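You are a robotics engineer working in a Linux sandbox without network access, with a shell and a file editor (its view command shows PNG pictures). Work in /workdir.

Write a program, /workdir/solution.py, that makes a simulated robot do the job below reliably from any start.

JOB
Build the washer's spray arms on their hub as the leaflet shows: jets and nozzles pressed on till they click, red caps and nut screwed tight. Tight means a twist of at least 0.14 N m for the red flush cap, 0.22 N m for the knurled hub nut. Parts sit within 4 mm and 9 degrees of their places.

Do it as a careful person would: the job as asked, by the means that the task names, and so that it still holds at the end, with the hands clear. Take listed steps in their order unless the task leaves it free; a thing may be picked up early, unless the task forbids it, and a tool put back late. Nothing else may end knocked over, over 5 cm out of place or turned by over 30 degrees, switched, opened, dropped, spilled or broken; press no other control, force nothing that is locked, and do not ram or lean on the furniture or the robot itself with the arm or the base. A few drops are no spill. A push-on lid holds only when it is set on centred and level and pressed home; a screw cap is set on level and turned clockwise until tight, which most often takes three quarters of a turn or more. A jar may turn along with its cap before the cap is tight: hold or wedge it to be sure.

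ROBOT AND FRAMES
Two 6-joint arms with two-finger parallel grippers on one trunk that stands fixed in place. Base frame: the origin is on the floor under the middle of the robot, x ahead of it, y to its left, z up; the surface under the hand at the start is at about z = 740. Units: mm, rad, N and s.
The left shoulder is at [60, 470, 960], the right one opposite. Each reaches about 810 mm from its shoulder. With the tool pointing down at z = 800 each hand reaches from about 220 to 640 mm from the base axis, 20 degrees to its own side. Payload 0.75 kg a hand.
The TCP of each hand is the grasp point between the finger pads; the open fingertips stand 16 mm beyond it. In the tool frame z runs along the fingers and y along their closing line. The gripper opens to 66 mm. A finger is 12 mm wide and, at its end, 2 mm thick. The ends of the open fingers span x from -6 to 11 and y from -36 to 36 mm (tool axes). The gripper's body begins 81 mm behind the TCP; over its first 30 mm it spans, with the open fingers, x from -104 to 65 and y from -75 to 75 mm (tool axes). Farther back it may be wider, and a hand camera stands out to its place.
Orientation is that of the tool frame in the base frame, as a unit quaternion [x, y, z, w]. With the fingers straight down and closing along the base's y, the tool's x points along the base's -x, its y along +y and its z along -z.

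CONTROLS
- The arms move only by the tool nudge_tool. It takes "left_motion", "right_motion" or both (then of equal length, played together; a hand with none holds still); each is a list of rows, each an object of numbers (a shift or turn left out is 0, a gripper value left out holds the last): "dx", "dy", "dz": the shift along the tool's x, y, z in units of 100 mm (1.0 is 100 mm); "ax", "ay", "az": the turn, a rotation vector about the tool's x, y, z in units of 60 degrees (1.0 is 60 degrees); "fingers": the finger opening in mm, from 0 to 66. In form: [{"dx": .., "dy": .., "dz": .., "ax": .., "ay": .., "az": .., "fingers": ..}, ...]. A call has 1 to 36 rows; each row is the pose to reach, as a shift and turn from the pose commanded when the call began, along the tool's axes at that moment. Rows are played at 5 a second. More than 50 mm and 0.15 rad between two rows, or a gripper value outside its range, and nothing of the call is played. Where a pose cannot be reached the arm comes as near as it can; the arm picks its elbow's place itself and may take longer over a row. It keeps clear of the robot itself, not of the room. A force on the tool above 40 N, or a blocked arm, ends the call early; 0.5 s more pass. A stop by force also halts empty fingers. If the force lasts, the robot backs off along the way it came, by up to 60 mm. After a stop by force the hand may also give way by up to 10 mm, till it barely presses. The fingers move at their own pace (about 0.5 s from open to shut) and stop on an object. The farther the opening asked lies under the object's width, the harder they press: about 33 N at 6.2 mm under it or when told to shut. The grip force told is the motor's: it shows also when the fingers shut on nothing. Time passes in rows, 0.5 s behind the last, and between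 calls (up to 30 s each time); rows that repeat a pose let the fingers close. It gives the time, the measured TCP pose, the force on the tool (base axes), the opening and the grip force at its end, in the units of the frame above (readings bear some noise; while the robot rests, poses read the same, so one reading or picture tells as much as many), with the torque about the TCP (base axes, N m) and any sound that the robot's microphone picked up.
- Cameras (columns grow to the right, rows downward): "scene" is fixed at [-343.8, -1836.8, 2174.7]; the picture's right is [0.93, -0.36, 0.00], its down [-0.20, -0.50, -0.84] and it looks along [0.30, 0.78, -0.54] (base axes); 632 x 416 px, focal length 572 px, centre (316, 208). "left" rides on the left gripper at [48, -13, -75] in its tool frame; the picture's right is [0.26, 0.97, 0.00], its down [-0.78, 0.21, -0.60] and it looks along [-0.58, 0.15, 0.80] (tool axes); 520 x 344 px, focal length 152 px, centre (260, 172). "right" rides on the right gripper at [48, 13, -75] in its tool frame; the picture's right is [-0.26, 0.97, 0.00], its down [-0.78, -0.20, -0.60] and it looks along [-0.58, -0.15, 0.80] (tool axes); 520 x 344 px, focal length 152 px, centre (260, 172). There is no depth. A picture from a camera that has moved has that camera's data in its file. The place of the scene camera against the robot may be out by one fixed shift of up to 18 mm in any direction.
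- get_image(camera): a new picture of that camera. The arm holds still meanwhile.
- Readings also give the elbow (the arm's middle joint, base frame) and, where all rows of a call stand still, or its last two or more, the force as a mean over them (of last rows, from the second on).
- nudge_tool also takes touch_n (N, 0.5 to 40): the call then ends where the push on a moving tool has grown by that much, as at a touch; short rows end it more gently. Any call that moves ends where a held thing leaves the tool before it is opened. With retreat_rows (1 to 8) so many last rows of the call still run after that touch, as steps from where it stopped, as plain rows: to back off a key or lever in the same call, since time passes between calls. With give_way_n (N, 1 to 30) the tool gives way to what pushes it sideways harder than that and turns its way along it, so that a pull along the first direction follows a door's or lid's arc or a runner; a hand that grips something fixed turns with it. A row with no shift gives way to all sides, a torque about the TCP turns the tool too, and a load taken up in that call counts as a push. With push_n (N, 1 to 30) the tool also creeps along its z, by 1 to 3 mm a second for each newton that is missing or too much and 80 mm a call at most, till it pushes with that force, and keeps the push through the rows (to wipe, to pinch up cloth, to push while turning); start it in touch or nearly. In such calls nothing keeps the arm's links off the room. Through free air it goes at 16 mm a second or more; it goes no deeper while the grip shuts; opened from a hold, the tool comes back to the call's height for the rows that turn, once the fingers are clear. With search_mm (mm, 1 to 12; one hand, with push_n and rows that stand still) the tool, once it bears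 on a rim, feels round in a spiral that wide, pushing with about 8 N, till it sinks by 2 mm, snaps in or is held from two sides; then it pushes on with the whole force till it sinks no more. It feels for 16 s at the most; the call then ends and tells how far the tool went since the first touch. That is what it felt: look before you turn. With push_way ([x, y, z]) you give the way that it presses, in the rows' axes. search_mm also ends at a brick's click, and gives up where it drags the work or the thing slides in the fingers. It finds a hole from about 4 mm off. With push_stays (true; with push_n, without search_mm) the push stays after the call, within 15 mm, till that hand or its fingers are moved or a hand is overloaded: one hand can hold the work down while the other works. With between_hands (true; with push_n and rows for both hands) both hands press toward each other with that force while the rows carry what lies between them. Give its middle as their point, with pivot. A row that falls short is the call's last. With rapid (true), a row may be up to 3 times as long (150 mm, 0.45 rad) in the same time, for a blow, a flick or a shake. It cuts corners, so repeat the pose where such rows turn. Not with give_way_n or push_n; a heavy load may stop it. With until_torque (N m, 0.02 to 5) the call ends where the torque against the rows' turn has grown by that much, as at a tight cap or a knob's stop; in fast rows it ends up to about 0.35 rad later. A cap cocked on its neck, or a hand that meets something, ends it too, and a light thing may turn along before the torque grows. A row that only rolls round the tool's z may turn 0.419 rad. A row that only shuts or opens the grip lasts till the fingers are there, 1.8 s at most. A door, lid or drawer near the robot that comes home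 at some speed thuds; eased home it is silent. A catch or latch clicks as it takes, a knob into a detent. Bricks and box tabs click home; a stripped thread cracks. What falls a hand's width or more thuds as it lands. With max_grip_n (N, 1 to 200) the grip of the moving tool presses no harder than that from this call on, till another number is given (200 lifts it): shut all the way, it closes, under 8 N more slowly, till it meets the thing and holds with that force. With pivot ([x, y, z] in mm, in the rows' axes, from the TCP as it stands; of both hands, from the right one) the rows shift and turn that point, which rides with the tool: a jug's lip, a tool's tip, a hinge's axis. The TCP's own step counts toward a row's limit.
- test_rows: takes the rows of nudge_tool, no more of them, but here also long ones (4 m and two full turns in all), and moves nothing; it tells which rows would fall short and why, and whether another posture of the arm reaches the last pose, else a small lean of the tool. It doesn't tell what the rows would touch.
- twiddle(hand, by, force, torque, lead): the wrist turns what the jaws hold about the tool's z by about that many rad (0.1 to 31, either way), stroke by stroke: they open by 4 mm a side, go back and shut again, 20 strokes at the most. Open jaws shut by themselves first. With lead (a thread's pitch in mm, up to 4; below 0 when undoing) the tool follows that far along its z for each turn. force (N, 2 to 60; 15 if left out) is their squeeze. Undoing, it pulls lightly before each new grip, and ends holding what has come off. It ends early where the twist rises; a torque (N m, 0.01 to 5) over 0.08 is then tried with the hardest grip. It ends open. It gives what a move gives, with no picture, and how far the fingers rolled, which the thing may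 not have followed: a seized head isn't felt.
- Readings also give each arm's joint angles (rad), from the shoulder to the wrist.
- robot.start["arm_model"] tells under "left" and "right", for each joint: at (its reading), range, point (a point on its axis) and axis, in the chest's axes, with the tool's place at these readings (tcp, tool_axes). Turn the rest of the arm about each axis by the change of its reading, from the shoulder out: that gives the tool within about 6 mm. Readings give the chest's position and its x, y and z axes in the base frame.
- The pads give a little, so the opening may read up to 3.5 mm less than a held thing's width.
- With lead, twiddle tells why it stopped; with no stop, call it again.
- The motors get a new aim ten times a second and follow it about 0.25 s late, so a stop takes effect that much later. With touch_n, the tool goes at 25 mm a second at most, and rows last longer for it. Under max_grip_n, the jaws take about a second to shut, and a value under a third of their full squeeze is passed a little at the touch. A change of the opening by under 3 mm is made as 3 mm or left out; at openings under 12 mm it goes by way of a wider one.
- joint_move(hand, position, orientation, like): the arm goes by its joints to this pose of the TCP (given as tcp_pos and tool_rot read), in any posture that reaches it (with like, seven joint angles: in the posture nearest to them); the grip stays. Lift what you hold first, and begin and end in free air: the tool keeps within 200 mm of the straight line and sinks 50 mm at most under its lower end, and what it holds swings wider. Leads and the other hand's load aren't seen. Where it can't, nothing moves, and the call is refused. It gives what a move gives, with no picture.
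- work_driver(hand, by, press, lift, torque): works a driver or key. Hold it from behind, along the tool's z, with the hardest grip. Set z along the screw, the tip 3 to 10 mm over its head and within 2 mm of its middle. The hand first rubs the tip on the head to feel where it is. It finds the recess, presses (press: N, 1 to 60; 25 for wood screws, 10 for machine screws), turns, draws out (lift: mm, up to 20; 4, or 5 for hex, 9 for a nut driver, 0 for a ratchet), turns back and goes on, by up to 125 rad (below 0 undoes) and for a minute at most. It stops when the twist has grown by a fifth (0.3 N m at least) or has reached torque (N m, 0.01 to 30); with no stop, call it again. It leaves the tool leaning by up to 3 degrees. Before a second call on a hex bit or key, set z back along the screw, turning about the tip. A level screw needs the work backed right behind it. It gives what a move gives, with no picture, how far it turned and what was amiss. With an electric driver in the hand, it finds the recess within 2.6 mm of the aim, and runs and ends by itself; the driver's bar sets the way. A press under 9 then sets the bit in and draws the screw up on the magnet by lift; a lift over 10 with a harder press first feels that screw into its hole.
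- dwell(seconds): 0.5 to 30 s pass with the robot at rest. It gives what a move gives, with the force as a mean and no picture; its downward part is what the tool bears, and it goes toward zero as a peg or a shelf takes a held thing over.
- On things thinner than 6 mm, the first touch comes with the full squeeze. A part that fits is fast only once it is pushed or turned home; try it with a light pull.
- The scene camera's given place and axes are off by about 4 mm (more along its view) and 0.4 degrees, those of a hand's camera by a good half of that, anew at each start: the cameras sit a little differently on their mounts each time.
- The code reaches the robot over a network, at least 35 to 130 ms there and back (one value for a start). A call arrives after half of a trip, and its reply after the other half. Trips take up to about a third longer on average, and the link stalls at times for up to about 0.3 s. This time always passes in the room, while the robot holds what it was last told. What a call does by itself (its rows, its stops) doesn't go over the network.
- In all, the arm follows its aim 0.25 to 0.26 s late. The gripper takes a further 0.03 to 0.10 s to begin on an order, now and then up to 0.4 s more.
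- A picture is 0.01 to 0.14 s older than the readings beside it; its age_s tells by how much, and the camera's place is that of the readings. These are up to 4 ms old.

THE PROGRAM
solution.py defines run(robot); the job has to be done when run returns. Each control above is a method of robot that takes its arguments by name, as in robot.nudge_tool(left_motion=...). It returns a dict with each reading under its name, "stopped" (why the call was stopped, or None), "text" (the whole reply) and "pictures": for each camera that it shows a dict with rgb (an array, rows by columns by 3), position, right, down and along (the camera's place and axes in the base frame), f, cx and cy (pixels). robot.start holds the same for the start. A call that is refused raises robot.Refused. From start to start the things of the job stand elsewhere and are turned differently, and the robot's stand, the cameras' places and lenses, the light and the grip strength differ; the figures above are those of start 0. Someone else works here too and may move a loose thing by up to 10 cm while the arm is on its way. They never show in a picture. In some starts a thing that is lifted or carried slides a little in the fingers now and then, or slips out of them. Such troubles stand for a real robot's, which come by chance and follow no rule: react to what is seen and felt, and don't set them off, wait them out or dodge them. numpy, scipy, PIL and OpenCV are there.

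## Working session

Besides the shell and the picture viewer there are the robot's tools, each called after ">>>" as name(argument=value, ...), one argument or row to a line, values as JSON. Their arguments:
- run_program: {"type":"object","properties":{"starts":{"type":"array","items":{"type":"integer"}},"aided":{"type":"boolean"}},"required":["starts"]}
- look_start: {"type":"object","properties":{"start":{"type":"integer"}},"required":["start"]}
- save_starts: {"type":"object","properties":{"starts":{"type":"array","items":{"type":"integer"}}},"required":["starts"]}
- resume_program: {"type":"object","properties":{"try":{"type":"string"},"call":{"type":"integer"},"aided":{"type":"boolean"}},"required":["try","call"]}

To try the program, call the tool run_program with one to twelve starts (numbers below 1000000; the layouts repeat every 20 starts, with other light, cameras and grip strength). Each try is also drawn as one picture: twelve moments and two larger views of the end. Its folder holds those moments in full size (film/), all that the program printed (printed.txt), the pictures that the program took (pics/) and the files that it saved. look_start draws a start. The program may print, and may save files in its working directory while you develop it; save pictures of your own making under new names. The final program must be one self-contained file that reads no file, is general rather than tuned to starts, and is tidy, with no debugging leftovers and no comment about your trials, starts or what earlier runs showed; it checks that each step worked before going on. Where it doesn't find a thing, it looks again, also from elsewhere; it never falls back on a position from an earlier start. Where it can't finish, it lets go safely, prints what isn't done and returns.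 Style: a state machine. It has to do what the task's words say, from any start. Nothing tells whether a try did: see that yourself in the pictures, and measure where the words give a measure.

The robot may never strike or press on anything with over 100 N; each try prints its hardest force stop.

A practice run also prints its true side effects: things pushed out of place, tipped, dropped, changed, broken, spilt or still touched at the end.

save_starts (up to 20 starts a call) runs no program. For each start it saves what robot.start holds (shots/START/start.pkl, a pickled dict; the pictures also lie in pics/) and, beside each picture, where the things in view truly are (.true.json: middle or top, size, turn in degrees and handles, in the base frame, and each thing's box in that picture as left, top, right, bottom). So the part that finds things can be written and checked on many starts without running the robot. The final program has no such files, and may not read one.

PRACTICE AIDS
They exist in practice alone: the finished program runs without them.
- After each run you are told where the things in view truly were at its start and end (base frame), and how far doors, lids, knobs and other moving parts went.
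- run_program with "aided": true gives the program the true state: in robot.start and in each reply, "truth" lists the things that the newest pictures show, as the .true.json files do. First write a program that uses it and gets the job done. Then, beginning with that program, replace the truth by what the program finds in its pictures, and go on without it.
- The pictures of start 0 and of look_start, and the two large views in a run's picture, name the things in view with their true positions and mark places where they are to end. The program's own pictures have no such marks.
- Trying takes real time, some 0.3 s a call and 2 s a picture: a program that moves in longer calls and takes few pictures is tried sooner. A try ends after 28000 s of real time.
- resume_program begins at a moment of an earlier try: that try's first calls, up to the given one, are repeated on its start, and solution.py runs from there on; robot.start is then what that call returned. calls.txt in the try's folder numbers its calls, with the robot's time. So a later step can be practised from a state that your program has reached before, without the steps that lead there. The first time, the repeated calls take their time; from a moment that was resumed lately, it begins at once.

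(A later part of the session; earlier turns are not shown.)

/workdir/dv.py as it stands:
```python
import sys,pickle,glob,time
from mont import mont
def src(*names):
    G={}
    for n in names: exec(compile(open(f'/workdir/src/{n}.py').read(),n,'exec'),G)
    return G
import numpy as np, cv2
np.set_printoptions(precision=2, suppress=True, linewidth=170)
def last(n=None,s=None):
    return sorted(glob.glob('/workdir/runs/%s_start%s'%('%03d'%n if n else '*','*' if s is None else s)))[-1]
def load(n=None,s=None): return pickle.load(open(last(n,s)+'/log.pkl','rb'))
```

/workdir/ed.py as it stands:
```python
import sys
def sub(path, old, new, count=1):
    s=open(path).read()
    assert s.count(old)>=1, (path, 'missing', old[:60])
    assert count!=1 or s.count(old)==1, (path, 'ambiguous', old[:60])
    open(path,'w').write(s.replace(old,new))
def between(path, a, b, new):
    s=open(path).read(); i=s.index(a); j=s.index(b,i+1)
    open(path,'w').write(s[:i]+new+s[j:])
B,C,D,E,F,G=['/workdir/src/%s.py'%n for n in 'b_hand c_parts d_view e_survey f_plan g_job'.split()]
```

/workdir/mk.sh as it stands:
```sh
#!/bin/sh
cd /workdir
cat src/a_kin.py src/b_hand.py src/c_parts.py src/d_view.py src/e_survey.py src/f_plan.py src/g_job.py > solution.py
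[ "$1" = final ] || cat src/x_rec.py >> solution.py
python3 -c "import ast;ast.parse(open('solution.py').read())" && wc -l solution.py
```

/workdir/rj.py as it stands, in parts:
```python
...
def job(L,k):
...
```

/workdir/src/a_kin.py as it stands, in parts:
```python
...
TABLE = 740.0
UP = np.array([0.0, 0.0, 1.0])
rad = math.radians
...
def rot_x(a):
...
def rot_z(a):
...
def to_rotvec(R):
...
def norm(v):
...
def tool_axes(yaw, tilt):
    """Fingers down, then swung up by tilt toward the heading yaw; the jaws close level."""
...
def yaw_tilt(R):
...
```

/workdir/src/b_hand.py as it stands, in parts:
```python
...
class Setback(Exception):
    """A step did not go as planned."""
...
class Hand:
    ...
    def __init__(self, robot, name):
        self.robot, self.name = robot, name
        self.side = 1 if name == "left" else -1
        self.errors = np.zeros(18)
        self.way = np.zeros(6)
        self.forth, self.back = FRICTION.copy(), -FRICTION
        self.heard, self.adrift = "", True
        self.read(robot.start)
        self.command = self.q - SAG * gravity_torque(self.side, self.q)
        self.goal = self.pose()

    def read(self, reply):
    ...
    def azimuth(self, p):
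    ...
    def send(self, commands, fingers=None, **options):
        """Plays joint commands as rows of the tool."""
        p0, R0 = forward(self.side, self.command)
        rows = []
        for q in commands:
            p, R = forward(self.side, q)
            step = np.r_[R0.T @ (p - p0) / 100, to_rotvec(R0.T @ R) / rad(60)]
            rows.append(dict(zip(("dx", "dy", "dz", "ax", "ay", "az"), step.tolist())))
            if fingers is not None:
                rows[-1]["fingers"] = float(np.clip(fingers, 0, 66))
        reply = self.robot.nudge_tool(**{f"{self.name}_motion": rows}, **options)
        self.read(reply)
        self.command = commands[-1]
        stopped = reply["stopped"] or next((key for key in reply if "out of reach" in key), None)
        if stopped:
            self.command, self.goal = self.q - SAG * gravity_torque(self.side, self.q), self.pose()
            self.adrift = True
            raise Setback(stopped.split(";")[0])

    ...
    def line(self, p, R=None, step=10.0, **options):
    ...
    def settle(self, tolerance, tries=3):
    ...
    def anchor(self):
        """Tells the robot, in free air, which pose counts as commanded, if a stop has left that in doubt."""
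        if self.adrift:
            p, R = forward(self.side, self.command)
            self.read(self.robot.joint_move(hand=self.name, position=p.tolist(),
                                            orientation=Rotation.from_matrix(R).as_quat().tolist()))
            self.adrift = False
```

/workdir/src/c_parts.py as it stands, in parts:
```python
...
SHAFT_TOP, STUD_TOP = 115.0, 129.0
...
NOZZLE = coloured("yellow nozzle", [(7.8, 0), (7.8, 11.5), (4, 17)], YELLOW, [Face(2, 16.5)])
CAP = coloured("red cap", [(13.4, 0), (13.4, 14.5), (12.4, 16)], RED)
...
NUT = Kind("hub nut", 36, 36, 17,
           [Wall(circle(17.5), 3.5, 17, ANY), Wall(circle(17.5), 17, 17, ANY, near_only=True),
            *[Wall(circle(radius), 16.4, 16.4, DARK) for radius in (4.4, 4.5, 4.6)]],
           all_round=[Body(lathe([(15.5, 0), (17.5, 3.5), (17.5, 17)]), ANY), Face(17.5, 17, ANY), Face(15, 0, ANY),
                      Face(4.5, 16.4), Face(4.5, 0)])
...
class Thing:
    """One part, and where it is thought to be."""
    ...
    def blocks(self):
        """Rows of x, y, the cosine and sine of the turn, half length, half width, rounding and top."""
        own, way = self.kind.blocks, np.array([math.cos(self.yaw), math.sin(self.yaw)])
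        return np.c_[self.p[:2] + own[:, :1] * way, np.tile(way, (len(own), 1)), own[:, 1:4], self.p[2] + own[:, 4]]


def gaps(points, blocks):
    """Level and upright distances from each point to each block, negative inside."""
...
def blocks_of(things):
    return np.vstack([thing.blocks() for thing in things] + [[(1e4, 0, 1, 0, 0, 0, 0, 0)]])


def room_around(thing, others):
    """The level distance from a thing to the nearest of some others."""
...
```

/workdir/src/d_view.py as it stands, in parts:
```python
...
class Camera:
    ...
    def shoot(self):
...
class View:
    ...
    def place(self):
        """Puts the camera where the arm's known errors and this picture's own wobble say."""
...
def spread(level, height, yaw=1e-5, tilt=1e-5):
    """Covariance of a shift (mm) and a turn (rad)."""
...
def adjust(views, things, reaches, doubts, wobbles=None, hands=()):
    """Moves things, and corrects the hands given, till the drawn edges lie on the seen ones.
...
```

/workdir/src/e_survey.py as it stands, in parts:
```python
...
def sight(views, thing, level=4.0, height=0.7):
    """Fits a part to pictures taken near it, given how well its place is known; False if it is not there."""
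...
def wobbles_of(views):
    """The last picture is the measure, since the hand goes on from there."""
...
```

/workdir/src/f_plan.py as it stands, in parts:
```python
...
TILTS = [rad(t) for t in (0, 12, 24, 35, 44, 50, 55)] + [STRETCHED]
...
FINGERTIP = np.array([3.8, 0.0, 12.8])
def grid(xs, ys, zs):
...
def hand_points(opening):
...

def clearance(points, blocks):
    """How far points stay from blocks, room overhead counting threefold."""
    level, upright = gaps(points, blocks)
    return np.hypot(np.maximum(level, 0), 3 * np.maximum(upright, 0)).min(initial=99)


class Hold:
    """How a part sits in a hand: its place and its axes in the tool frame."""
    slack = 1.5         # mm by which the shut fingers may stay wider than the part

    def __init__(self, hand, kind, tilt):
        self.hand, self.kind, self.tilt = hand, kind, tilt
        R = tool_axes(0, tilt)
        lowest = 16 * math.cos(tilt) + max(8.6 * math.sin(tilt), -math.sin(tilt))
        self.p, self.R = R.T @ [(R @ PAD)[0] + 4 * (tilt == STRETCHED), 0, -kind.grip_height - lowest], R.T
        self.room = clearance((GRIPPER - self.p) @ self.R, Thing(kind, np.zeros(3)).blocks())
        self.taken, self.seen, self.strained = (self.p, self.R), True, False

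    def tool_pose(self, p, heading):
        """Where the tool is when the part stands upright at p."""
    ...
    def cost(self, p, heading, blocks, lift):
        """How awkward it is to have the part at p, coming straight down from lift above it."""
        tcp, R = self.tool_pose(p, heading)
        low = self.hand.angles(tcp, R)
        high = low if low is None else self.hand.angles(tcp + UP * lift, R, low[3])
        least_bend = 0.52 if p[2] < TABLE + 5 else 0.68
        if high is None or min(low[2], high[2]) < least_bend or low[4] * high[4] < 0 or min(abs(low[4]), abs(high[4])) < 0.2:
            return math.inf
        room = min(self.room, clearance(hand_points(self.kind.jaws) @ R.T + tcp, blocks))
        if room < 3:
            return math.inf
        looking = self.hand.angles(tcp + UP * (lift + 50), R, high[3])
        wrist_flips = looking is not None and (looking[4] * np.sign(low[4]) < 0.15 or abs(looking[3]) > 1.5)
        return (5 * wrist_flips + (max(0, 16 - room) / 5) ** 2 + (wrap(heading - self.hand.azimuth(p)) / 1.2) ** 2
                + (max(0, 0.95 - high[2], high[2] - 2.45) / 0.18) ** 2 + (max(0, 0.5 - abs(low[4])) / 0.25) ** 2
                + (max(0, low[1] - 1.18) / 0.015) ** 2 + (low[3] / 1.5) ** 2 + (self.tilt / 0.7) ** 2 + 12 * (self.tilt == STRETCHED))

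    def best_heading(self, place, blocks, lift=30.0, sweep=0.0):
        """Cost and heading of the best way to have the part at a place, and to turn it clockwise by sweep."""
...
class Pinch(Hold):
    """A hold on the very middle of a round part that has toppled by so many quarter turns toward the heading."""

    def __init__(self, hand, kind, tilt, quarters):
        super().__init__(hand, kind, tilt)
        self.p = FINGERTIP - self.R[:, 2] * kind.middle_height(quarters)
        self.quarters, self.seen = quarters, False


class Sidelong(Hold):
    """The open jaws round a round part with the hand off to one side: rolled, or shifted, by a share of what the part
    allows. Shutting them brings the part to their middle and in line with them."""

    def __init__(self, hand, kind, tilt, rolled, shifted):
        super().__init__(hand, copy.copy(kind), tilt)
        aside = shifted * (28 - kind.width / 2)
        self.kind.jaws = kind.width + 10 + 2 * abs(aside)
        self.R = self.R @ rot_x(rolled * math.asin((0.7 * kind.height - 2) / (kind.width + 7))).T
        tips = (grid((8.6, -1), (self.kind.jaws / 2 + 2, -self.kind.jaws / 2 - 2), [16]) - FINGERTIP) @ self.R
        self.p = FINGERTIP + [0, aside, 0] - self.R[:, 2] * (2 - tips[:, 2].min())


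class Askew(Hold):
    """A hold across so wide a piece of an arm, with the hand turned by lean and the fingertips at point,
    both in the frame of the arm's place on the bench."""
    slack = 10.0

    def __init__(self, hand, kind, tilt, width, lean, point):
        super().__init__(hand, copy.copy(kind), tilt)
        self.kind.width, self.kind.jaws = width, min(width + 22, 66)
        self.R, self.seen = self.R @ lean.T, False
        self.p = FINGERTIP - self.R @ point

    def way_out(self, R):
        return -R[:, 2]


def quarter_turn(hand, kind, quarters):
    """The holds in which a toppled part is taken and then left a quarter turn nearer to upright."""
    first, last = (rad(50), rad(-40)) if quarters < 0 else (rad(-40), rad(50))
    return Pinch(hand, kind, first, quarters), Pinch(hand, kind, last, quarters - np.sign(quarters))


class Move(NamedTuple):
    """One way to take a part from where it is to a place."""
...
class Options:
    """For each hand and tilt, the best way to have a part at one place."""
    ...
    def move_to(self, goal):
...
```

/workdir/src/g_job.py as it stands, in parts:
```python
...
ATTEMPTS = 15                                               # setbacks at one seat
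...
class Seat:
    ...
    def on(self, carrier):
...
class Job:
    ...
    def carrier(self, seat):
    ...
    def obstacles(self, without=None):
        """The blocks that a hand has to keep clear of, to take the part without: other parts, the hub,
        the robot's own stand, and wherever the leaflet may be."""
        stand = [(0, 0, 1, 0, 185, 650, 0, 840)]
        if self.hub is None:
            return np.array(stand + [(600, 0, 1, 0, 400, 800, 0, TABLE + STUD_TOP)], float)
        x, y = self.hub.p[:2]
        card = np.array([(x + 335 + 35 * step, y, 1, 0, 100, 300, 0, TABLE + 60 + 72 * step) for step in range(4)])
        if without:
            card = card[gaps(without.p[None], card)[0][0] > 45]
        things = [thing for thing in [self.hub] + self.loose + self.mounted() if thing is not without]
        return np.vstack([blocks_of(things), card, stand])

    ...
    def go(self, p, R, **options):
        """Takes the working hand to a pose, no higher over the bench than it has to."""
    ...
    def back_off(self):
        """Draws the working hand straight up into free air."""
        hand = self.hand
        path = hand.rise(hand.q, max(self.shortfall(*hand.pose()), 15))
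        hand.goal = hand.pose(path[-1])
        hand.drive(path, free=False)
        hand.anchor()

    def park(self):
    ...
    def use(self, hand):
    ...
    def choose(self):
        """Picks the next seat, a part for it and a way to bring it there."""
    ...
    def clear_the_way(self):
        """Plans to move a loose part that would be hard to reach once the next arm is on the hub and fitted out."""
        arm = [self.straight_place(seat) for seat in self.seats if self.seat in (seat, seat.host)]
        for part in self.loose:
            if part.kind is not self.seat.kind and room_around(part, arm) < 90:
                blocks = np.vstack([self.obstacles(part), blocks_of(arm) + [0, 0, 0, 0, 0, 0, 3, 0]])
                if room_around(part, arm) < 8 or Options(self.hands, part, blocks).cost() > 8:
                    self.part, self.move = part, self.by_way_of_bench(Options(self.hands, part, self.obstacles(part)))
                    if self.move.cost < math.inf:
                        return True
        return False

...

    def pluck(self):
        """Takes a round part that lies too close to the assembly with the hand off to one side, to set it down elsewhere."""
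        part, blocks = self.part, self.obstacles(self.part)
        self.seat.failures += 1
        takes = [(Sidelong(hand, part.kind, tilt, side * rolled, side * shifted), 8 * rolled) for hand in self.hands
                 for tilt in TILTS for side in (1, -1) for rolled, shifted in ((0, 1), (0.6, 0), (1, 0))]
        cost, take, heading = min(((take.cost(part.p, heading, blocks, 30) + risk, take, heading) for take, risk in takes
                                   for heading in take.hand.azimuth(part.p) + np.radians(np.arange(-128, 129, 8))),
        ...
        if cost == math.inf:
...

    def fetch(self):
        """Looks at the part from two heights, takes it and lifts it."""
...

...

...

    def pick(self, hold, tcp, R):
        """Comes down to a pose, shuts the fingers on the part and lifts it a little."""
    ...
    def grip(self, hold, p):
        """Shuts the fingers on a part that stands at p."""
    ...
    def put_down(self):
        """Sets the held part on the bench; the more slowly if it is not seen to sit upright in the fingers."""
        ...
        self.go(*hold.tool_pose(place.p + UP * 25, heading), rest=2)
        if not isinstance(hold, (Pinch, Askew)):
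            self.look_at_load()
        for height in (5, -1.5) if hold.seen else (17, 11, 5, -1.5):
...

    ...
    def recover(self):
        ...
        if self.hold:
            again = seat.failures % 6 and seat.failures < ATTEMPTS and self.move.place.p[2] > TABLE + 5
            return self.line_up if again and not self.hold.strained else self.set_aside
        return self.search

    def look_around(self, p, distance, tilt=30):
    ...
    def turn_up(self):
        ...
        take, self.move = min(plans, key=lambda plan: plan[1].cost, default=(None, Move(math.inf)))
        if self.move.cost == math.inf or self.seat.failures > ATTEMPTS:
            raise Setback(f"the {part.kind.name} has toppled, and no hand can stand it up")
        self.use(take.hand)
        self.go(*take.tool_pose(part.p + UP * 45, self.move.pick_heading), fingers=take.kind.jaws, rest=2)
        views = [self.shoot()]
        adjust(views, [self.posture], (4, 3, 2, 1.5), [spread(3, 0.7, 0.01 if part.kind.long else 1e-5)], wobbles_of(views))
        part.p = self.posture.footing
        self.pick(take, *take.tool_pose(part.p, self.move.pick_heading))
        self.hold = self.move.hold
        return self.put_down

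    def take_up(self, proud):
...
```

View /tmp/m.png

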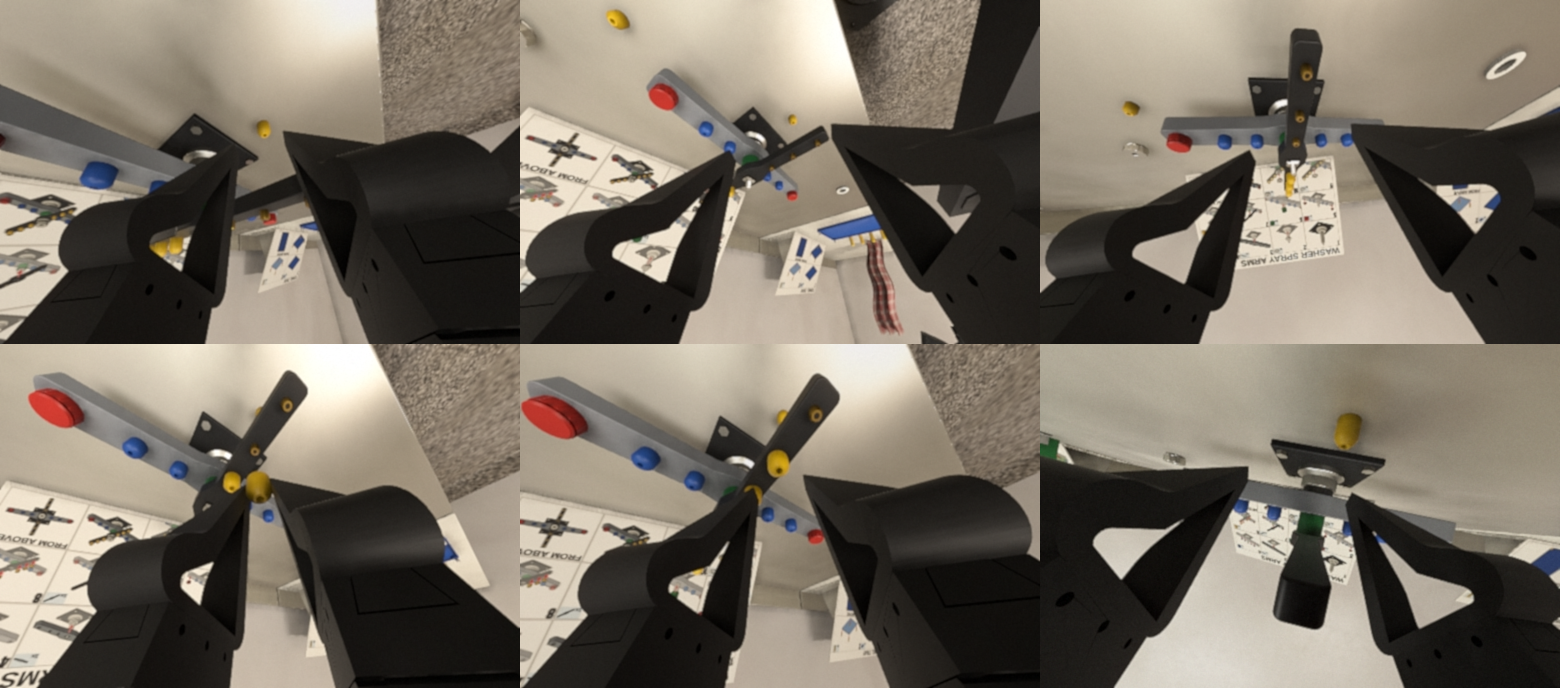

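```bash
cd /workdir && cat > /tmp/e2.py <<'EOF'
from ed import *
import re
# blocks get a foot
sub(C,'''half length, half width, rounding and top."""
        own, way''','''half length, half width, rounding, top and foot."""
        own, way''')
sub(C,'''own[:, 1:4], self.p[2] + own[:, 4]]''','''own[:, 1:4], self.p[2] + own[:, 4:] * [1, 0]]''')
sub(C,'''[[(1e4, 0, 1, 0, 0, 0, 0, 0)]])''','''[[(1e4, 0, 1, 0, 0, 0, 0, 0, 0)]])''')
sub(G,'''stand = [(0, 0, 1, 0, 185, 650, 0, 840)]''','''stand = [(0, 0, 1, 0, 185, 650, 0, 840, 0)]''')
sub(G,'''400, 800, 0, TABLE + STUD_TOP)]''','''400, 800, 0, TABLE + STUD_TOP, 0)]''')
sub(G,'''TABLE + 60 + 72 * step) for''','''TABLE + 60 + 72 * step, 0) for''')
sub(G,'''[0, 0, 0, 0, 0, 0, 3, 0]''','''[0, 0, 0, 0, 0, 0, 3, 0, 0]''')
sub(F,'''def clearance(points, blocks):
    """How far points stay from blocks, room overhead counting threefold."""
    level, upright = gaps(points, blocks)
    return np.hypot(np.maximum(level, 0), 3 * np.maximum(upright, 0)).min(initial=99)
''','''def clearance(points, blocks, beneath=False):
    """How far points stay from blocks, room overhead counting threefold. The room beneath them counts only if asked."""
    level, upright = gaps(points, blocks)
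    upright = np.maximum(3 * upright, blocks[:, 8] - points[:, 2:] - 6 if beneath else 0)
    return np.hypot(np.maximum(level, 0), np.maximum(upright, 0)).min(initial=99)
''')
sub(F,'''    slack = 1.5         # mm by which the shut fingers may stay wider than the part
''','''    slack = 1.5         # mm by which the shut fingers may stay wider than the part
    upright = True      # whether the part is known to stand upright in it
''')
sub(F,'''        if room < 3:
            return math.inf
        looking''','''        if room < 3 or p[2] < TABLE + 5 and clearance(hand_points(self.kind.width) @ R.T + tcp, blocks) < 1:
            return math.inf
        looking''')
sub(F,'''toward the heading."""

    def __init__(self, hand, kind, tilt, quarters):''','''toward the heading."""
    upright = False

    def __init__(self, hand, kind, tilt, quarters):''')
sub(F,'''    slack = 10.0

''','''    slack, upright = 10.0, False

''')
s=open(F).read()
a=s.index('class Sidelong'); b=s.index('class Askew')
s=s[:a]+'''class Sidelong(Hold):
    """The jaws round a round part that stands, or lies on its side, with the hand off to one side: rolled, or shifted,
    by a share of what the part allows. Shutting them brings the part to their middle and in line with them."""
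    upright = False

    def __init__(self, hand, kind, tilt, on_side, rolled=0.0, shifted=0.0):
        super().__init__(hand, copy.copy(kind), tilt)
        height, least, most = kind.height, kind.width, kind.width
        if on_side:
            height, least, most = kind.width, min(kind.width, kind.height), math.hypot(kind.width, kind.height)
        aside = shifted * (28 - most / 2)
        self.kind.width, self.kind.jaws, self.slack = least, most + 10 + 2 * abs(aside), most - least + 1.5
        self.R = self.R @ rot_x(rolled * math.asin((0.7 * height - 2) / (most + 7))).T
        tips = (grid((8.6, -1), (self.kind.jaws / 2 + 2, -self.kind.jaws / 2 - 2), [16]) - FINGERTIP) @ self.R
        self.p = FINGERTIP + [0, aside, 0] - self.R[:, 2] * max(2 - tips[:, 2].min(), height / 2)
        self.outline = np.vstack([kind.underside, kind.underside + UP * height]) + [0, aside, 0]
        self.seen, self.strained = False, True

    def cost_by(self, entry, p, heading, blocks):
        """How awkward it is to come straight down at entry, go on from there to the part at p, and leave by the same way."""
        cost = self.cost(p, heading, blocks[:0], 10)
        if cost < math.inf:
            cost += self.cost(entry, heading, blocks, 30)
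        load = self.outline @ rot_z(heading).T
        if cost == math.inf or clearance(load + entry, blocks) < 1:
            return math.inf
        offset, R = self.tool_pose(np.zeros(3), heading)
        points = np.vstack([hand_points(self.kind.jaws), hand_points(self.kind.width)]) @ R.T + offset
        room = min(clearance(points + place, blocks, True) for place in [*np.linspace(entry, p, 6), p + UP * 8])
        return math.inf if room < 3 else cost + (max(0, 16 - room) / 4) ** 2


'''+s[b:]
open(F,'w').write(s)
s=open(G).read()
a=s.index('    def pluck(self)'); b=s.index('    def fetch(self)')
s=s[:a]+'''    def plan_plucking(self, on_side):
        """The best hold and heading to take a round part that is hemmed in, and where to come down for it."""
        p, blocks = self.part.p, self.obstacles(self.part)
        blocks, plans = blocks[gaps(p[None], blocks)[0][0] < 330], []
        for rolled, shifted in ((0, 0), (0, 1), (0, -1), (0.6, 0), (-0.6, 0), (1, 0), (-1, 0)):
            for hand, tilt, swing in itertools.product(self.hands, TILTS, range(-120, 121, 10)):
                take, heading = Sidelong(hand, self.part.kind, tilt, on_side, rolled, shifted), hand.azimuth(p) + rad(swing)
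                for back in (0, 45, 80):
                    entry = p + back * rot_z(heading) @ [-1, 0, 0.25]
                    cost = take.cost_by(entry, p, heading, blocks) + 12 * abs(rolled) + 4 * abs(shifted) + back / 20
                    plans.append((cost, take, heading, entry))
            if min(plan[0] for plan in plans) < 20:
                break
        cost, *plan = min(plans, key=lambda plan: plan[0])
        if cost == math.inf:
            raise Setback(f"no hand can take hold of the {self.part.kind.name}")
        return plan

    def pluck(self, on_side=False):
        """Takes a round part from beside or beneath the assembly, as it lies, to set it down in the open."""
        self.seat.failures += 1
        take, heading, entry = self.plan_plucking(on_side)
        part, hand = self.part, take.hand
        self.use(hand)
        self.go(*take.tool_pose(entry + UP * 30, heading), fingers=take.kind.jaws, rest=2)
        if on_side:
            self.follow_posture()
        else:
            sight([self.shoot()], part)
        try:
            for p in (entry + UP * 5, part.p):
                hand.line(*take.tool_pose(p, heading), step=5)
            hand.settle(1.6)
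            self.grip(Sidelong(hand, part.kind, take.tilt, on_side), part.p)
        finally:
            hand.line(*take.tool_pose(entry + UP * 5, heading), step=5, free=False)
        return self.set_aside

'''+s[b:]
open(G,'w').write(s)
sub(G,'''        if not isinstance(hold, (Pinch, Askew)):
''','''        if hold.upright:
''')
sub(G,'''        if self.move.cost == math.inf or self.seat.failures > ATTEMPTS:
            raise Setback(f"the {part.kind.name} has toppled, and no hand can stand it up")
        self.use(take.hand)
        self.go(*take.tool_pose(part.p + UP * 45, self.move.pick_heading), fingers=take.kind.jaws, rest=2)
        views = [self.shoot()]
        adjust(views, [self.posture], (4, 3, 2, 1.5), [spread(3, 0.7, 0.01 if part.kind.long else 1e-5)], wobbles_of(views))
        part.p = self.posture.footing
        self.pick(take, *take.tool_pose(part.p, self.move.pick_heading))
        self.hold = self.move.hold
        return self.put_down
''','''        if self.seat.failures > ATTEMPTS or self.move.cost == math.inf and part.kind.long:
            raise Setback(f"the {part.kind.name} has toppled, and no hand can stand it up")
        if self.move.cost == math.inf:
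            return functools.partial(self.pluck, on_side=self.posture.R[2, 2] > -0.7)
        self.use(take.hand)
        self.go(*take.tool_pose(part.p + UP * 45, self.move.pick_heading), fingers=take.kind.jaws, rest=2)
        self.follow_posture()
        self.pick(take, *take.tool_pose(part.p, self.move.pick_heading))
        self.hold = self.move.hold
        return self.put_down

    def follow_posture(self):
        """Sharpens the place of a toppled part by a picture from where the hand is."""
        views, long = [self.shoot()], self.part.kind.long
        adjust(views, [self.posture], (4, 3, 2, 1.5), [spread(3, 0.7, 0.01 if long else 1e-5)], wobbles_of(views))
        self.part.p = self.posture.footing
''')
sub(G,'''            again = seat.failures % 6 and seat.failures < ATTEMPTS and self.move.place.p[2] > TABLE + 5
            return self.line_up if again and not self.hold.strained else self.set_aside
''','''            again = seat.failures % 6 and seat.failures < ATTEMPTS and not self.hold.strained
            return self.line_up if again and self.move.place and self.move.place.p[2] > TABLE + 5 else self.set_aside
''')
sub(G,'''        """Draws the working hand straight up into free air."""
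        hand = self.hand
''','''        """Draws the working hand straight up into free air; backward first, when the way up has been barred."""
        hand = self.hand
        if hand.stops % 3 == 2:
            hand.line(hand.goal[0] - 50 * rot_z(yaw_tilt(hand.goal[1])[0])[:, 0], step=5, free=False)
''')
sub(B,'''self.heard, self.adrift = "", True''','''self.heard, self.stops = "", 1''')
sub(B,'''            self.adrift = True
''','''            self.stops += 1
''')
sub(B,'''        if self.adrift:
''','''        if self.stops:
''')
sub(B,'''            self.adrift = False''','''            self.stops = 0''')
EOF
PYTHONPATH=.:$PYTHONPATH python3 /tmp/e2.py; grep -n "blocks\b" src/d_view.py src/e_survey.py | head; grep -n "def sight" -A22 src/e_survey.py src/d_view.py | cut -d- -f3- ; cat > /tmp/t2.py <<'EOF'
from rj import *
import time
def setup(run,s,upto):
    L,N=load(run,s); k=[k for i,t,k in N if t=='>choose'][0]; J=job(L,k); J.loose=[]
    for st in J.seats[:upto]: st.part=st.on(J.carrier(st)); st.done=True
    return J
def probe(J,kind,d,on_side):
    J.part=Thing(kind,J.hub.p+[*d,0]); J.loose=[J.part]; t0=time.time()
    try:
        take,h,e=J.plan_plucking(on_side)
        print(kind.name,d,take.hand.name,'tilt %.0f head %.0f jaws %.0f'%(math.degrees(take.tilt),math.degrees(h),take.kind.jaws),'roll',np.degrees(to_rotvec(tool_axes(0,take.tilt)@take.R)).round(),'back',(e-J.part.p).round(),'%.1fs'%(time.time()-t0))
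    except Setback as x: print(kind.name,d,x,'%.1fs'%(time.time()-t0))
if __name__=='__main__':
    J=setup(57,83,17); probe(J,NUT,(-87,-79),True); probe(J,NOZZLE,(-110,-15),False); probe(J,NOZZLE,(110,0),False)
    J.hub.p[0]+=50
    for st in J.seats[:17]: st.part=st.on(J.carrier(st))
    probe(J,NOZZLE,(-110,-15),False); probe(J,NOZZLE,(-75,0),False);probe(J,NOZZLE,(-30,100),False);probe(J,NOZZLE,(110,30),False)
    J=setup(57,83,7); probe(J,CAP,(87,32),False)
EOF
PYTHONPATH=.:$PYTHONPATH python3 /tmp/t2.py
```

```text
src/d_view.py:214:        blocks, tally = [], {thing: np.zeros(2) for thing in things}
src/d_view.py:231:                blocks.append((np.hstack(J), np.concatenate(columns), offset, weight))
src/d_view.py:235:            for J, columns, offset, weight in blocks:
src/e_survey.py:112:def sight(views, thing, level=4.0, height=0.7):
    """Fits a part to pictures taken near it, given how well its place is known; False if it is not there."""
    seen = Thing(thing.kind, thing.p, thing.yaw)
    snap(views[:1], seen, 2 * level, 0.05 * seen.kind.long)
    adjust(views, [seen], (3, 2, 1.5), [spread(level, height, 0.05 if seen.kind.long else 1e-5)], wobbles_of(views))
    thing.match = seen.match
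    if seen.match > 0.5:
        thing.p, thing.R = seen.p, seen.R
    return seen.match > 0.5


def find_on_axis(views, place, span):
    """A part that sits at its place or up to span above it; None if there is none."""
    tries = [Thing(place.kind, place.p + UP * height, place.yaw) for height in np.arange(0, span, 4.0)]
    for thing in tries:
        sight(views, thing, 2.5, 2)
    best = max(tries, key=lambda thing: thing.match)
    if place.kind in (NOZZLE, SPACER):
        fit_lean(views, best)
    return best if best.match > (0.75 if place.kind.colour else 0.55) else None


def fit_lean(views, thing):
hub nut (-87, -79) right tilt 12 head 51 jaws 50 roll [0. 0. 0.] back [0. 0. 0.] 2.5s
yellow nozzle (-110, -15) right tilt 50 head 67 jaws 26 roll [0. 0. 0.] back [-18. -41.  11.] 2.4s
yellow nozzle (110, 0) no hand can take hold of the yellow nozzle 2.1s
yellow nozzle (-110, -15) right tilt 55 head 53 jaws 26 roll [0. 0. 0.] back [-27. -36.  11.] 2.7s
yellow nozzle (-75, 0) left tilt 55 head -61 jaws 26 roll [0. 0. 0.] back [-22.  39.  11.] 1.8s
yellow nozzle (-30, 100) left tilt 35 head -1 jaws 26 roll [0. 0. 0.] back [-45.   1.  11.] 1.5s
yellow nozzle (110, 30) no hand can take hold of the yellow nozzle 0.9s
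red cap (87, 32) left tilt 35 head -81 jaws 37 roll [0. 0. 0.] back [0. 0. 0.] 0.4s
```

```bash
cd /workdir && cat > /tmp/hook10.py <<'EOF'
def hook(J):
    def runs(state, until=('choose',)):
        while state and getattr(state,'__name__','') not in until:
            print('  ',getattr(state,'__name__','pluck side'),J.part.kind.name,(J.part.p-J.hub.p).round())
            try: state = state()
            except Setback as e: print('SETBACK',e); J.seat.failures += 1; state = J.recover
        return state
    def script():
        runs(J.choose())
        J.seats[7].done=True; J.clear_the_way=lambda: False
        runs(J.choose())
        J.seat=J.seats[9]
        noz=J.part=min([t for t in J.loose if t.kind is NOZZLE],key=lambda t:norm(t.p-J.hub.p-[-110,-10,0]))
        J.move=Options(J.hands,noz,J.obstacles(noz)).move_to(Options(J.hands,Thing(NOZZLE,J.hub.p+[-110,-5,0]),J.obstacles(noz)))
        runs(J.fetch)
        nut=J.part=[t for t in J.loose if t.kind is NUT][0]; spot=Thing(NUT,J.hub.p+[-95,-85,0]); plans=[]
        for h in J.hands:
            for a,b in ((50,-40),(-40,50)):
                take,leave=Pinch(h,NUT,rad(a),0),Pinch(h,NUT,rad(b),1)
                c,hd=take.best_heading(nut,J.obstacles(nut)); c2,hd2=leave.best_heading(spot,J.obstacles(nut))
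                plans.append((c+c2,take,Move(c+c2,leave,hd,spot,hd2)))
        c,take,mv=min(plans,key=lambda p:p[0]); print('topple',c,nut.p)
        if c<math.inf:
            J.move=mv; J.use(take.hand); J.go(*take.tool_pose(nut.p+UP*45,mv.pick_heading),fingers=take.kind.jaws,rest=2); sight([J.shoot()],nut)
            J.pick(take,*take.tool_pose(nut.p,mv.pick_heading)); J.hold=mv.hold; J.put_down()
        while not J.seats[9].done: runs(J.choose())
        J.seat=J.seats[10]; J.part=noz; J.look_around(noz.p,200)
        runs(J.pluck)
        if c<math.inf:
            J.part=nut; st=runs(J.examine,('choose','turn_up')); print(st.__name__,J.posture.R[:,2])
            runs(functools.partial(J.pluck,on_side=True))
        J.park()
    J.survey=script
EOF
python3 mkres.py 57 83 @460 /tmp/hook10.py; cat > /tmp/t3.py <<'EOF'
import sys; sys.path.insert(0,'/tmp')
from t2 import *
J=setup(57,83,17); J.hub.p[0]+=float(sys.argv[1])
for st in J.seats[:17]: st.part=st.on(J.carrier(st))
for x in range(200,-161,-30):
    row=''
    for y in range(0,241,30):
        J.part=Thing(NOZZLE,J.hub.p+[x,y,0]); J.loose=[J.part]
        if room_around(J.part,[J.hub])<0: row+=' H'; continue
        if Options(J.hands,J.part,J.obstacles(J.part)).cost()<math.inf: row+=' .'; continue
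        try: J.plan_plucking(False); row+=' p'
        except Setback: row+=' #'
    print('%4d'%x,row,flush=True)
EOF
(PYTHONPATH=.:$PYTHONPATH python3 /tmp/t3.py 0 > /tmp/map0.txt 2>&1; PYTHONPATH=.:$PYTHONPATH python3 /tmp/t3.py 50 > /tmp/map50.txt 2>&1) > /dev/null 2>&1 &
```

```text
2305 solution.py
resume try=057_start83 call=460
```

>>> resume_program(
  try="057_start83",
  call=460,
)

```text
start 83: the program ran to its end; ended at 1203 s after 201 calls; force stops 0; side effects: none; picture: runs/061_start83/film.png
truly, at the start (base frame, mm): grey wash arm middle [531.0, 257.0, 756.0], turned -6.0 degrees; black rinse arm middle [456.0, -233.0, 752.0], turned 178.0 degrees; green spacer middle [400.0, -137.0, 753.0], turned -148.0 degrees; white thrust ring middle [659.0, -65.0, 744.0], turned 34.0 degrees; white thrust ring middle [448.0, 141.0, 744.0], turned 172.0 degrees; blue jet middle [611.0, 113.0, 749.0], turned 3.0 degrees; blue jet middle [541.0, 112.0, 749.0], turned 164.0 degrees; blue jet middle [412.0, 371.0, 749.0], turned 19.0 degrees; red flush cap middle [609.0, 40.0, 748.0], turned -111.0 degrees; red flush cap middle [322.0, 263.0, 748.0], turned 34.0 degrees; yellow nozzle middle [455.0, -289.0, 748.0], turned -41.0 degrees; yellow nozzle middle [449.0, -334.0, 748.0], turned -159.0 degrees; yellow nozzle middle [641.0, -405.0, 748.0], turned -75.0 degrees; yellow nozzle middle [331.0, -397.0, 748.0], turned 35.0 degrees; yellow nozzle middle [526.0, -166.0, 748.0], turned 116.0 degrees; yellow nozzle middle [360.0, -43.0, 748.0], turned 113.0 degrees
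truly, at the end (base frame, mm): grey wash arm middle [470.0, 0.0, 795.0], turned -92.0 degrees; black rinse arm middle [470.0, 0.0, 841.0], turned -180.0 degrees; white thrust ring middle [659.0, -65.0, 744.0], turned 34.0 degrees; blue jet middle [468.0, -50.0, 812.0], turned -64.0 degrees; blue jet middle [466.0, -95.0, 812.0], turned -160.0 degrees; red flush cap middle [476.0, 153.0, 811.0], turned 33.0 degrees; yellow nozzle middle [455.0, -289.0, 748.0], turned -41.0 degrees; yellow nozzle middle [449.0, -334.0, 748.0], turned -159.0 degrees; yellow nozzle middle [641.0, -405.0, 748.0], turned -75.0 degrees; yellow nozzle middle [331.0, -397.0, 748.0], turned 35.0 degrees; yellow nozzle middle [526.0, -166.0, 748.0], turned 116.0 degrees; knurled hub nut middle [533.0, -401.0, 748.0], turned 30.0 degrees; red clip middle [400.0, -615.0, 752.0], turned -90.0 degrees; blue stacking post middle [470.0, -620.0, 775.0], turned -90.0 degrees; green divider middle [465.0, -686.0, 776.0], turned 0.0 degrees; blue stacking post middle [540.0, -620.0, 775.0], turned -90.0 degrees
   pluck red cap [86. 33. -0.]
   set_aside red cap [86. 32. -0.]
   put_down red cap [86. 32. -0.]
   examine red cap [-45. 279.  -0.]
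   fetch green spacer [ -70. -138.   -0.]
   line_up green spacer [ -69. -138.   -1.]
   slide_on green spacer [ -69. -138.   -1.]
   check green spacer [-0.  0. 63.]
   fetch yellow nozzle [-111.  -43.   -0.]
   put_down yellow nozzle [-111.  -44.   -0.]
topple 11.017240299829389 [569.19 -43.14 740.  ]
   fetch rinse arm [ -13. -233.   -0.]
   line_up rinse arm [ -13. -234.   -1.]
   slide_on rinse arm [ -13. -234.   -1.]
   check rinse arm [-0.  0. 89.]
   pluck yellow nozzle [-111.   -6.   -0.]
   set_aside yellow nozzle [-113.   -4.   -0.]
   put_down yellow nozzle [-113.   -4.   -0.]
   examine yellow nozzle [-116.  160.   -0.]
   examine hub nut [-94. -84.  -0.]
turn_up [-0.67  0.74  0.  ]
   pluck side hub nut [-99. -86.  -0.]
   set_aside hub nut [-99. -86.  -0.]
   put_down hub nut [-99. -86.  -0.]
   examine hub nut [-185. -162.   -0.]
   turn_up hub nut [-179. -151.   -0.]
   put_down hub nut [-180. -153.   -0.]
   examine hub nut [ -78. -280.   -0.]
   turn_up hub nut [ -76. -286.   -0.]
   put_down hub nut [ -77. -286.   -0.]
   examine hub nut [  62. -402.   -0.]
Not done: yellow nozzle, yellow nozzle, yellow nozzle, yellow nozzle, yellow nozzle, yellow nozzle, white ring, hub nut
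```

```bash
cat /tmp/map0.txt /tmp/map50.txt
```

```text
 200  # # . . . . . . .
 170  # . . . . . . . .
 140  p . . . . . . . .
 110  # . . . . . . . .
  80  # p . . . . . . .
  50  # # # p . . . . .
  20  H # # # # # . . .
 -10  H H # # # # . . .
 -40  # # # . . . . . .
 -70  p p . . . . . . .
-100  p . . . . . . . .
-130  p . . . . . . . .
-160  . . . . . . . . .
 200  # # # # # . . . .
 170  # # # . . . . . .
 140  # # . . . . . . .
 110  # # . . . . . . .
  80  # # # p . . . . .
  50  # # # # p . . . .
  20  H # # # # # . . .
 -10  H H # # # # . . .
```

```bash
cd /workdir && pkill -f t3.py; cp -r src old/src_062 && ./mk.sh final && python3 -c "
import ast,re,collections
s=open('solution.py').read(); t=ast.parse(s)
names=collections.Counter(re.findall(r'[A-Za-z_]\w*',s))
defs=[n.name for n in ast.walk(t) if isinstance(n,(ast.FunctionDef,ast.ClassDef))]+[x.id for n in t.body if isinstance(n,ast.Assign) for tg in n.targets for x in ast.walk(tg) if isinstance(x,ast.Name)]
print('unused',[d for d in defs if names[d]<2]); print(max(map(len,s.splitlines())))
import solution
"; grep -n -i -E "open\(|pickle|truth|debug|trial|adrift|start [0-9]" solution.py; (timeout 70 python3 plansim.py 0.4 57:83 57:87 57:81 & timeout 70 python3 plansim.py 0.0 57:84 57:86 57:89 57:92; wait); diff old/src_060/g_job.py src/g_job.py | head -150
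```

```text
2246 solution.py
unused []
138
84 True  10s
83 True  14s
86 True  14s
87 True  14s
89 True  9s
81 True hub nut>-185,119* 19s
92 True  14s
98c98
<         stand = [(0, 0, 1, 0, 185, 650, 0, 840)]
---
>         stand = [(0, 0, 1, 0, 185, 650, 0, 840, 0)]
100c100
<             return np.array(stand + [(600, 0, 1, 0, 400, 800, 0, TABLE + STUD_TOP)], float)
---
>             return np.array(stand + [(600, 0, 1, 0, 400, 800, 0, TABLE + STUD_TOP, 0)], float)
102c102
<         card = np.array([(x + 335 + 35 * step, y, 1, 0, 100, 300, 0, TABLE + 60 + 72 * step) for step in range(4)])
---
>         card = np.array([(x + 335 + 35 * step, y, 1, 0, 100, 300, 0, TABLE + 60 + 72 * step, 0) for step in range(4)])
124c124
<         """Draws the working hand straight up into free air."""
---
>         """Draws the working hand straight up into free air; backward first, when the way up has been barred."""
125a126,127
>         if hand.stops % 3 == 2:
>             hand.line(hand.goal[0] - 50 * rot_z(yaw_tilt(hand.goal[1])[0])[:, 0], step=5, free=False)
289c291
<                 blocks = np.vstack([self.obstacles(part), blocks_of(arm) + [0, 0, 0, 0, 0, 0, 3, 0]])
---
>                 blocks = np.vstack([self.obstacles(part), blocks_of(arm) + [0, 0, 0, 0, 0, 0, 3, 0, 0]])
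374,382c376,389
<     def pluck(self):
<         """Takes a round part that lies too close to the assembly with the hand off to one side, to set it down elsewhere."""
<         part, blocks = self.part, self.obstacles(self.part)
<         self.seat.failures += 1
<         takes = [(Sidelong(hand, part.kind, tilt, side * rolled, side * shifted), 8 * rolled) for hand in self.hands
<                  for tilt in TILTS for side in (1, -1) for rolled, shifted in ((0, 1), (0.6, 0), (1, 0))]
<         cost, take, heading = min(((take.cost(part.p, heading, blocks, 30) + risk, take, heading) for take, risk in takes
<                                    for heading in take.hand.azimuth(part.p) + np.radians(np.arange(-128, 129, 8))),
<                                   key=lambda plan: plan[0])
---
>     def plan_plucking(self, on_side):
>         """The best hold and heading to take a round part that is hemmed in, and where to come down for it."""
>         p, blocks = self.part.p, self.obstacles(self.part)
>         blocks, plans = blocks[gaps(p[None], blocks)[0][0] < 330], []
>         for rolled, shifted in ((0, 0), (0, 1), (0, -1), (0.6, 0), (-0.6, 0), (1, 0), (-1, 0)):
>             for hand, tilt, swing in itertools.product(self.hands, TILTS, range(-120, 121, 10)):
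>                 take, heading = Sidelong(hand, self.part.kind, tilt, on_side, rolled, shifted), hand.azimuth(p) + rad(swing)
>                 for back in (0, 45, 80):
>                     entry = p + back * rot_z(heading) @ [-1, 0, 0.25]
>                     cost = take.cost_by(entry, p, heading, blocks) + 12 * abs(rolled) + 4 * abs(shifted) + back / 20
>                     plans.append((cost, take, heading, entry))
>             if min(plan[0] for plan in plans) < 20:
>                 break
>         cost, *plan = min(plans, key=lambda plan: plan[0])
384,389c391,411
<             raise Setback("no hand can bring it to its place")
<         self.use(take.hand)
<         self.go(*take.tool_pose(part.p + UP * 45, heading), fingers=take.kind.jaws, rest=2)
<         if not sight([self.shoot()], part):
<             raise Setback(f"the {part.kind.name} is not where it was")
<         self.pick(Hold(take.hand, part.kind, take.tilt), *take.tool_pose(part.p, heading))
---
>             raise Setback(f"no hand can take hold of the {self.part.kind.name}")
>         return plan
> 
>     def pluck(self, on_side=False):
>         """Takes a round part from beside or beneath the assembly, as it lies, to set it down in the open."""
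>         self.seat.failures += 1
>         take, heading, entry = self.plan_plucking(on_side)
>         part, hand = self.part, take.hand
>         self.use(hand)
>         self.go(*take.tool_pose(entry + UP * 30, heading), fingers=take.kind.jaws, rest=2)
>         if on_side:
>             self.follow_posture()
>         else:
>             sight([self.shoot()], part)
>         try:
>             for p in (entry + UP * 5, part.p):
>                 hand.line(*take.tool_pose(p, heading), step=5)
>             hand.settle(1.6)
>             self.grip(Sidelong(hand, part.kind, take.tilt, on_side), part.p)
>         finally:
>             hand.line(*take.tool_pose(entry + UP * 5, heading), step=5, free=False)
478c500
<         if not isinstance(hold, (Pinch, Askew)):
---
>         if hold.upright:
804,805c826,827
<             again = seat.failures % 6 and seat.failures < ATTEMPTS and self.move.place.p[2] > TABLE + 5
<             return self.line_up if again and not self.hold.strained else self.set_aside
---
>             again = seat.failures % 6 and seat.failures < ATTEMPTS and not self.hold.strained
>             return self.line_up if again and self.move.place and self.move.place.p[2] > TABLE + 5 else self.set_aside
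882c904
<         if self.move.cost == math.inf or self.seat.failures > ATTEMPTS:
---
>         if self.seat.failures > ATTEMPTS or self.move.cost == math.inf and part.kind.long:
883a906,907
>         if self.move.cost == math.inf:
>             return functools.partial(self.pluck, on_side=self.posture.R[2, 2] > -0.7)
886,888c910
<         views = [self.shoot()]
<         adjust(views, [self.posture], (4, 3, 2, 1.5), [spread(3, 0.7, 0.01 if part.kind.long else 1e-5)], wobbles_of(views))
<         part.p = self.posture.footing
---
>         self.follow_posture()
891a914,919
> 
>     def follow_posture(self):
>         """Sharpens the place of a toppled part by a picture from where the hand is."""
>         views, long = [self.shoot()], self.part.kind.long
>         adjust(views, [self.posture], (4, 3, 2, 1.5), [spread(3, 0.7, 0.01 if long else 1e-5)], wobbles_of(views))
>         self.part.p = self.posture.footing
```

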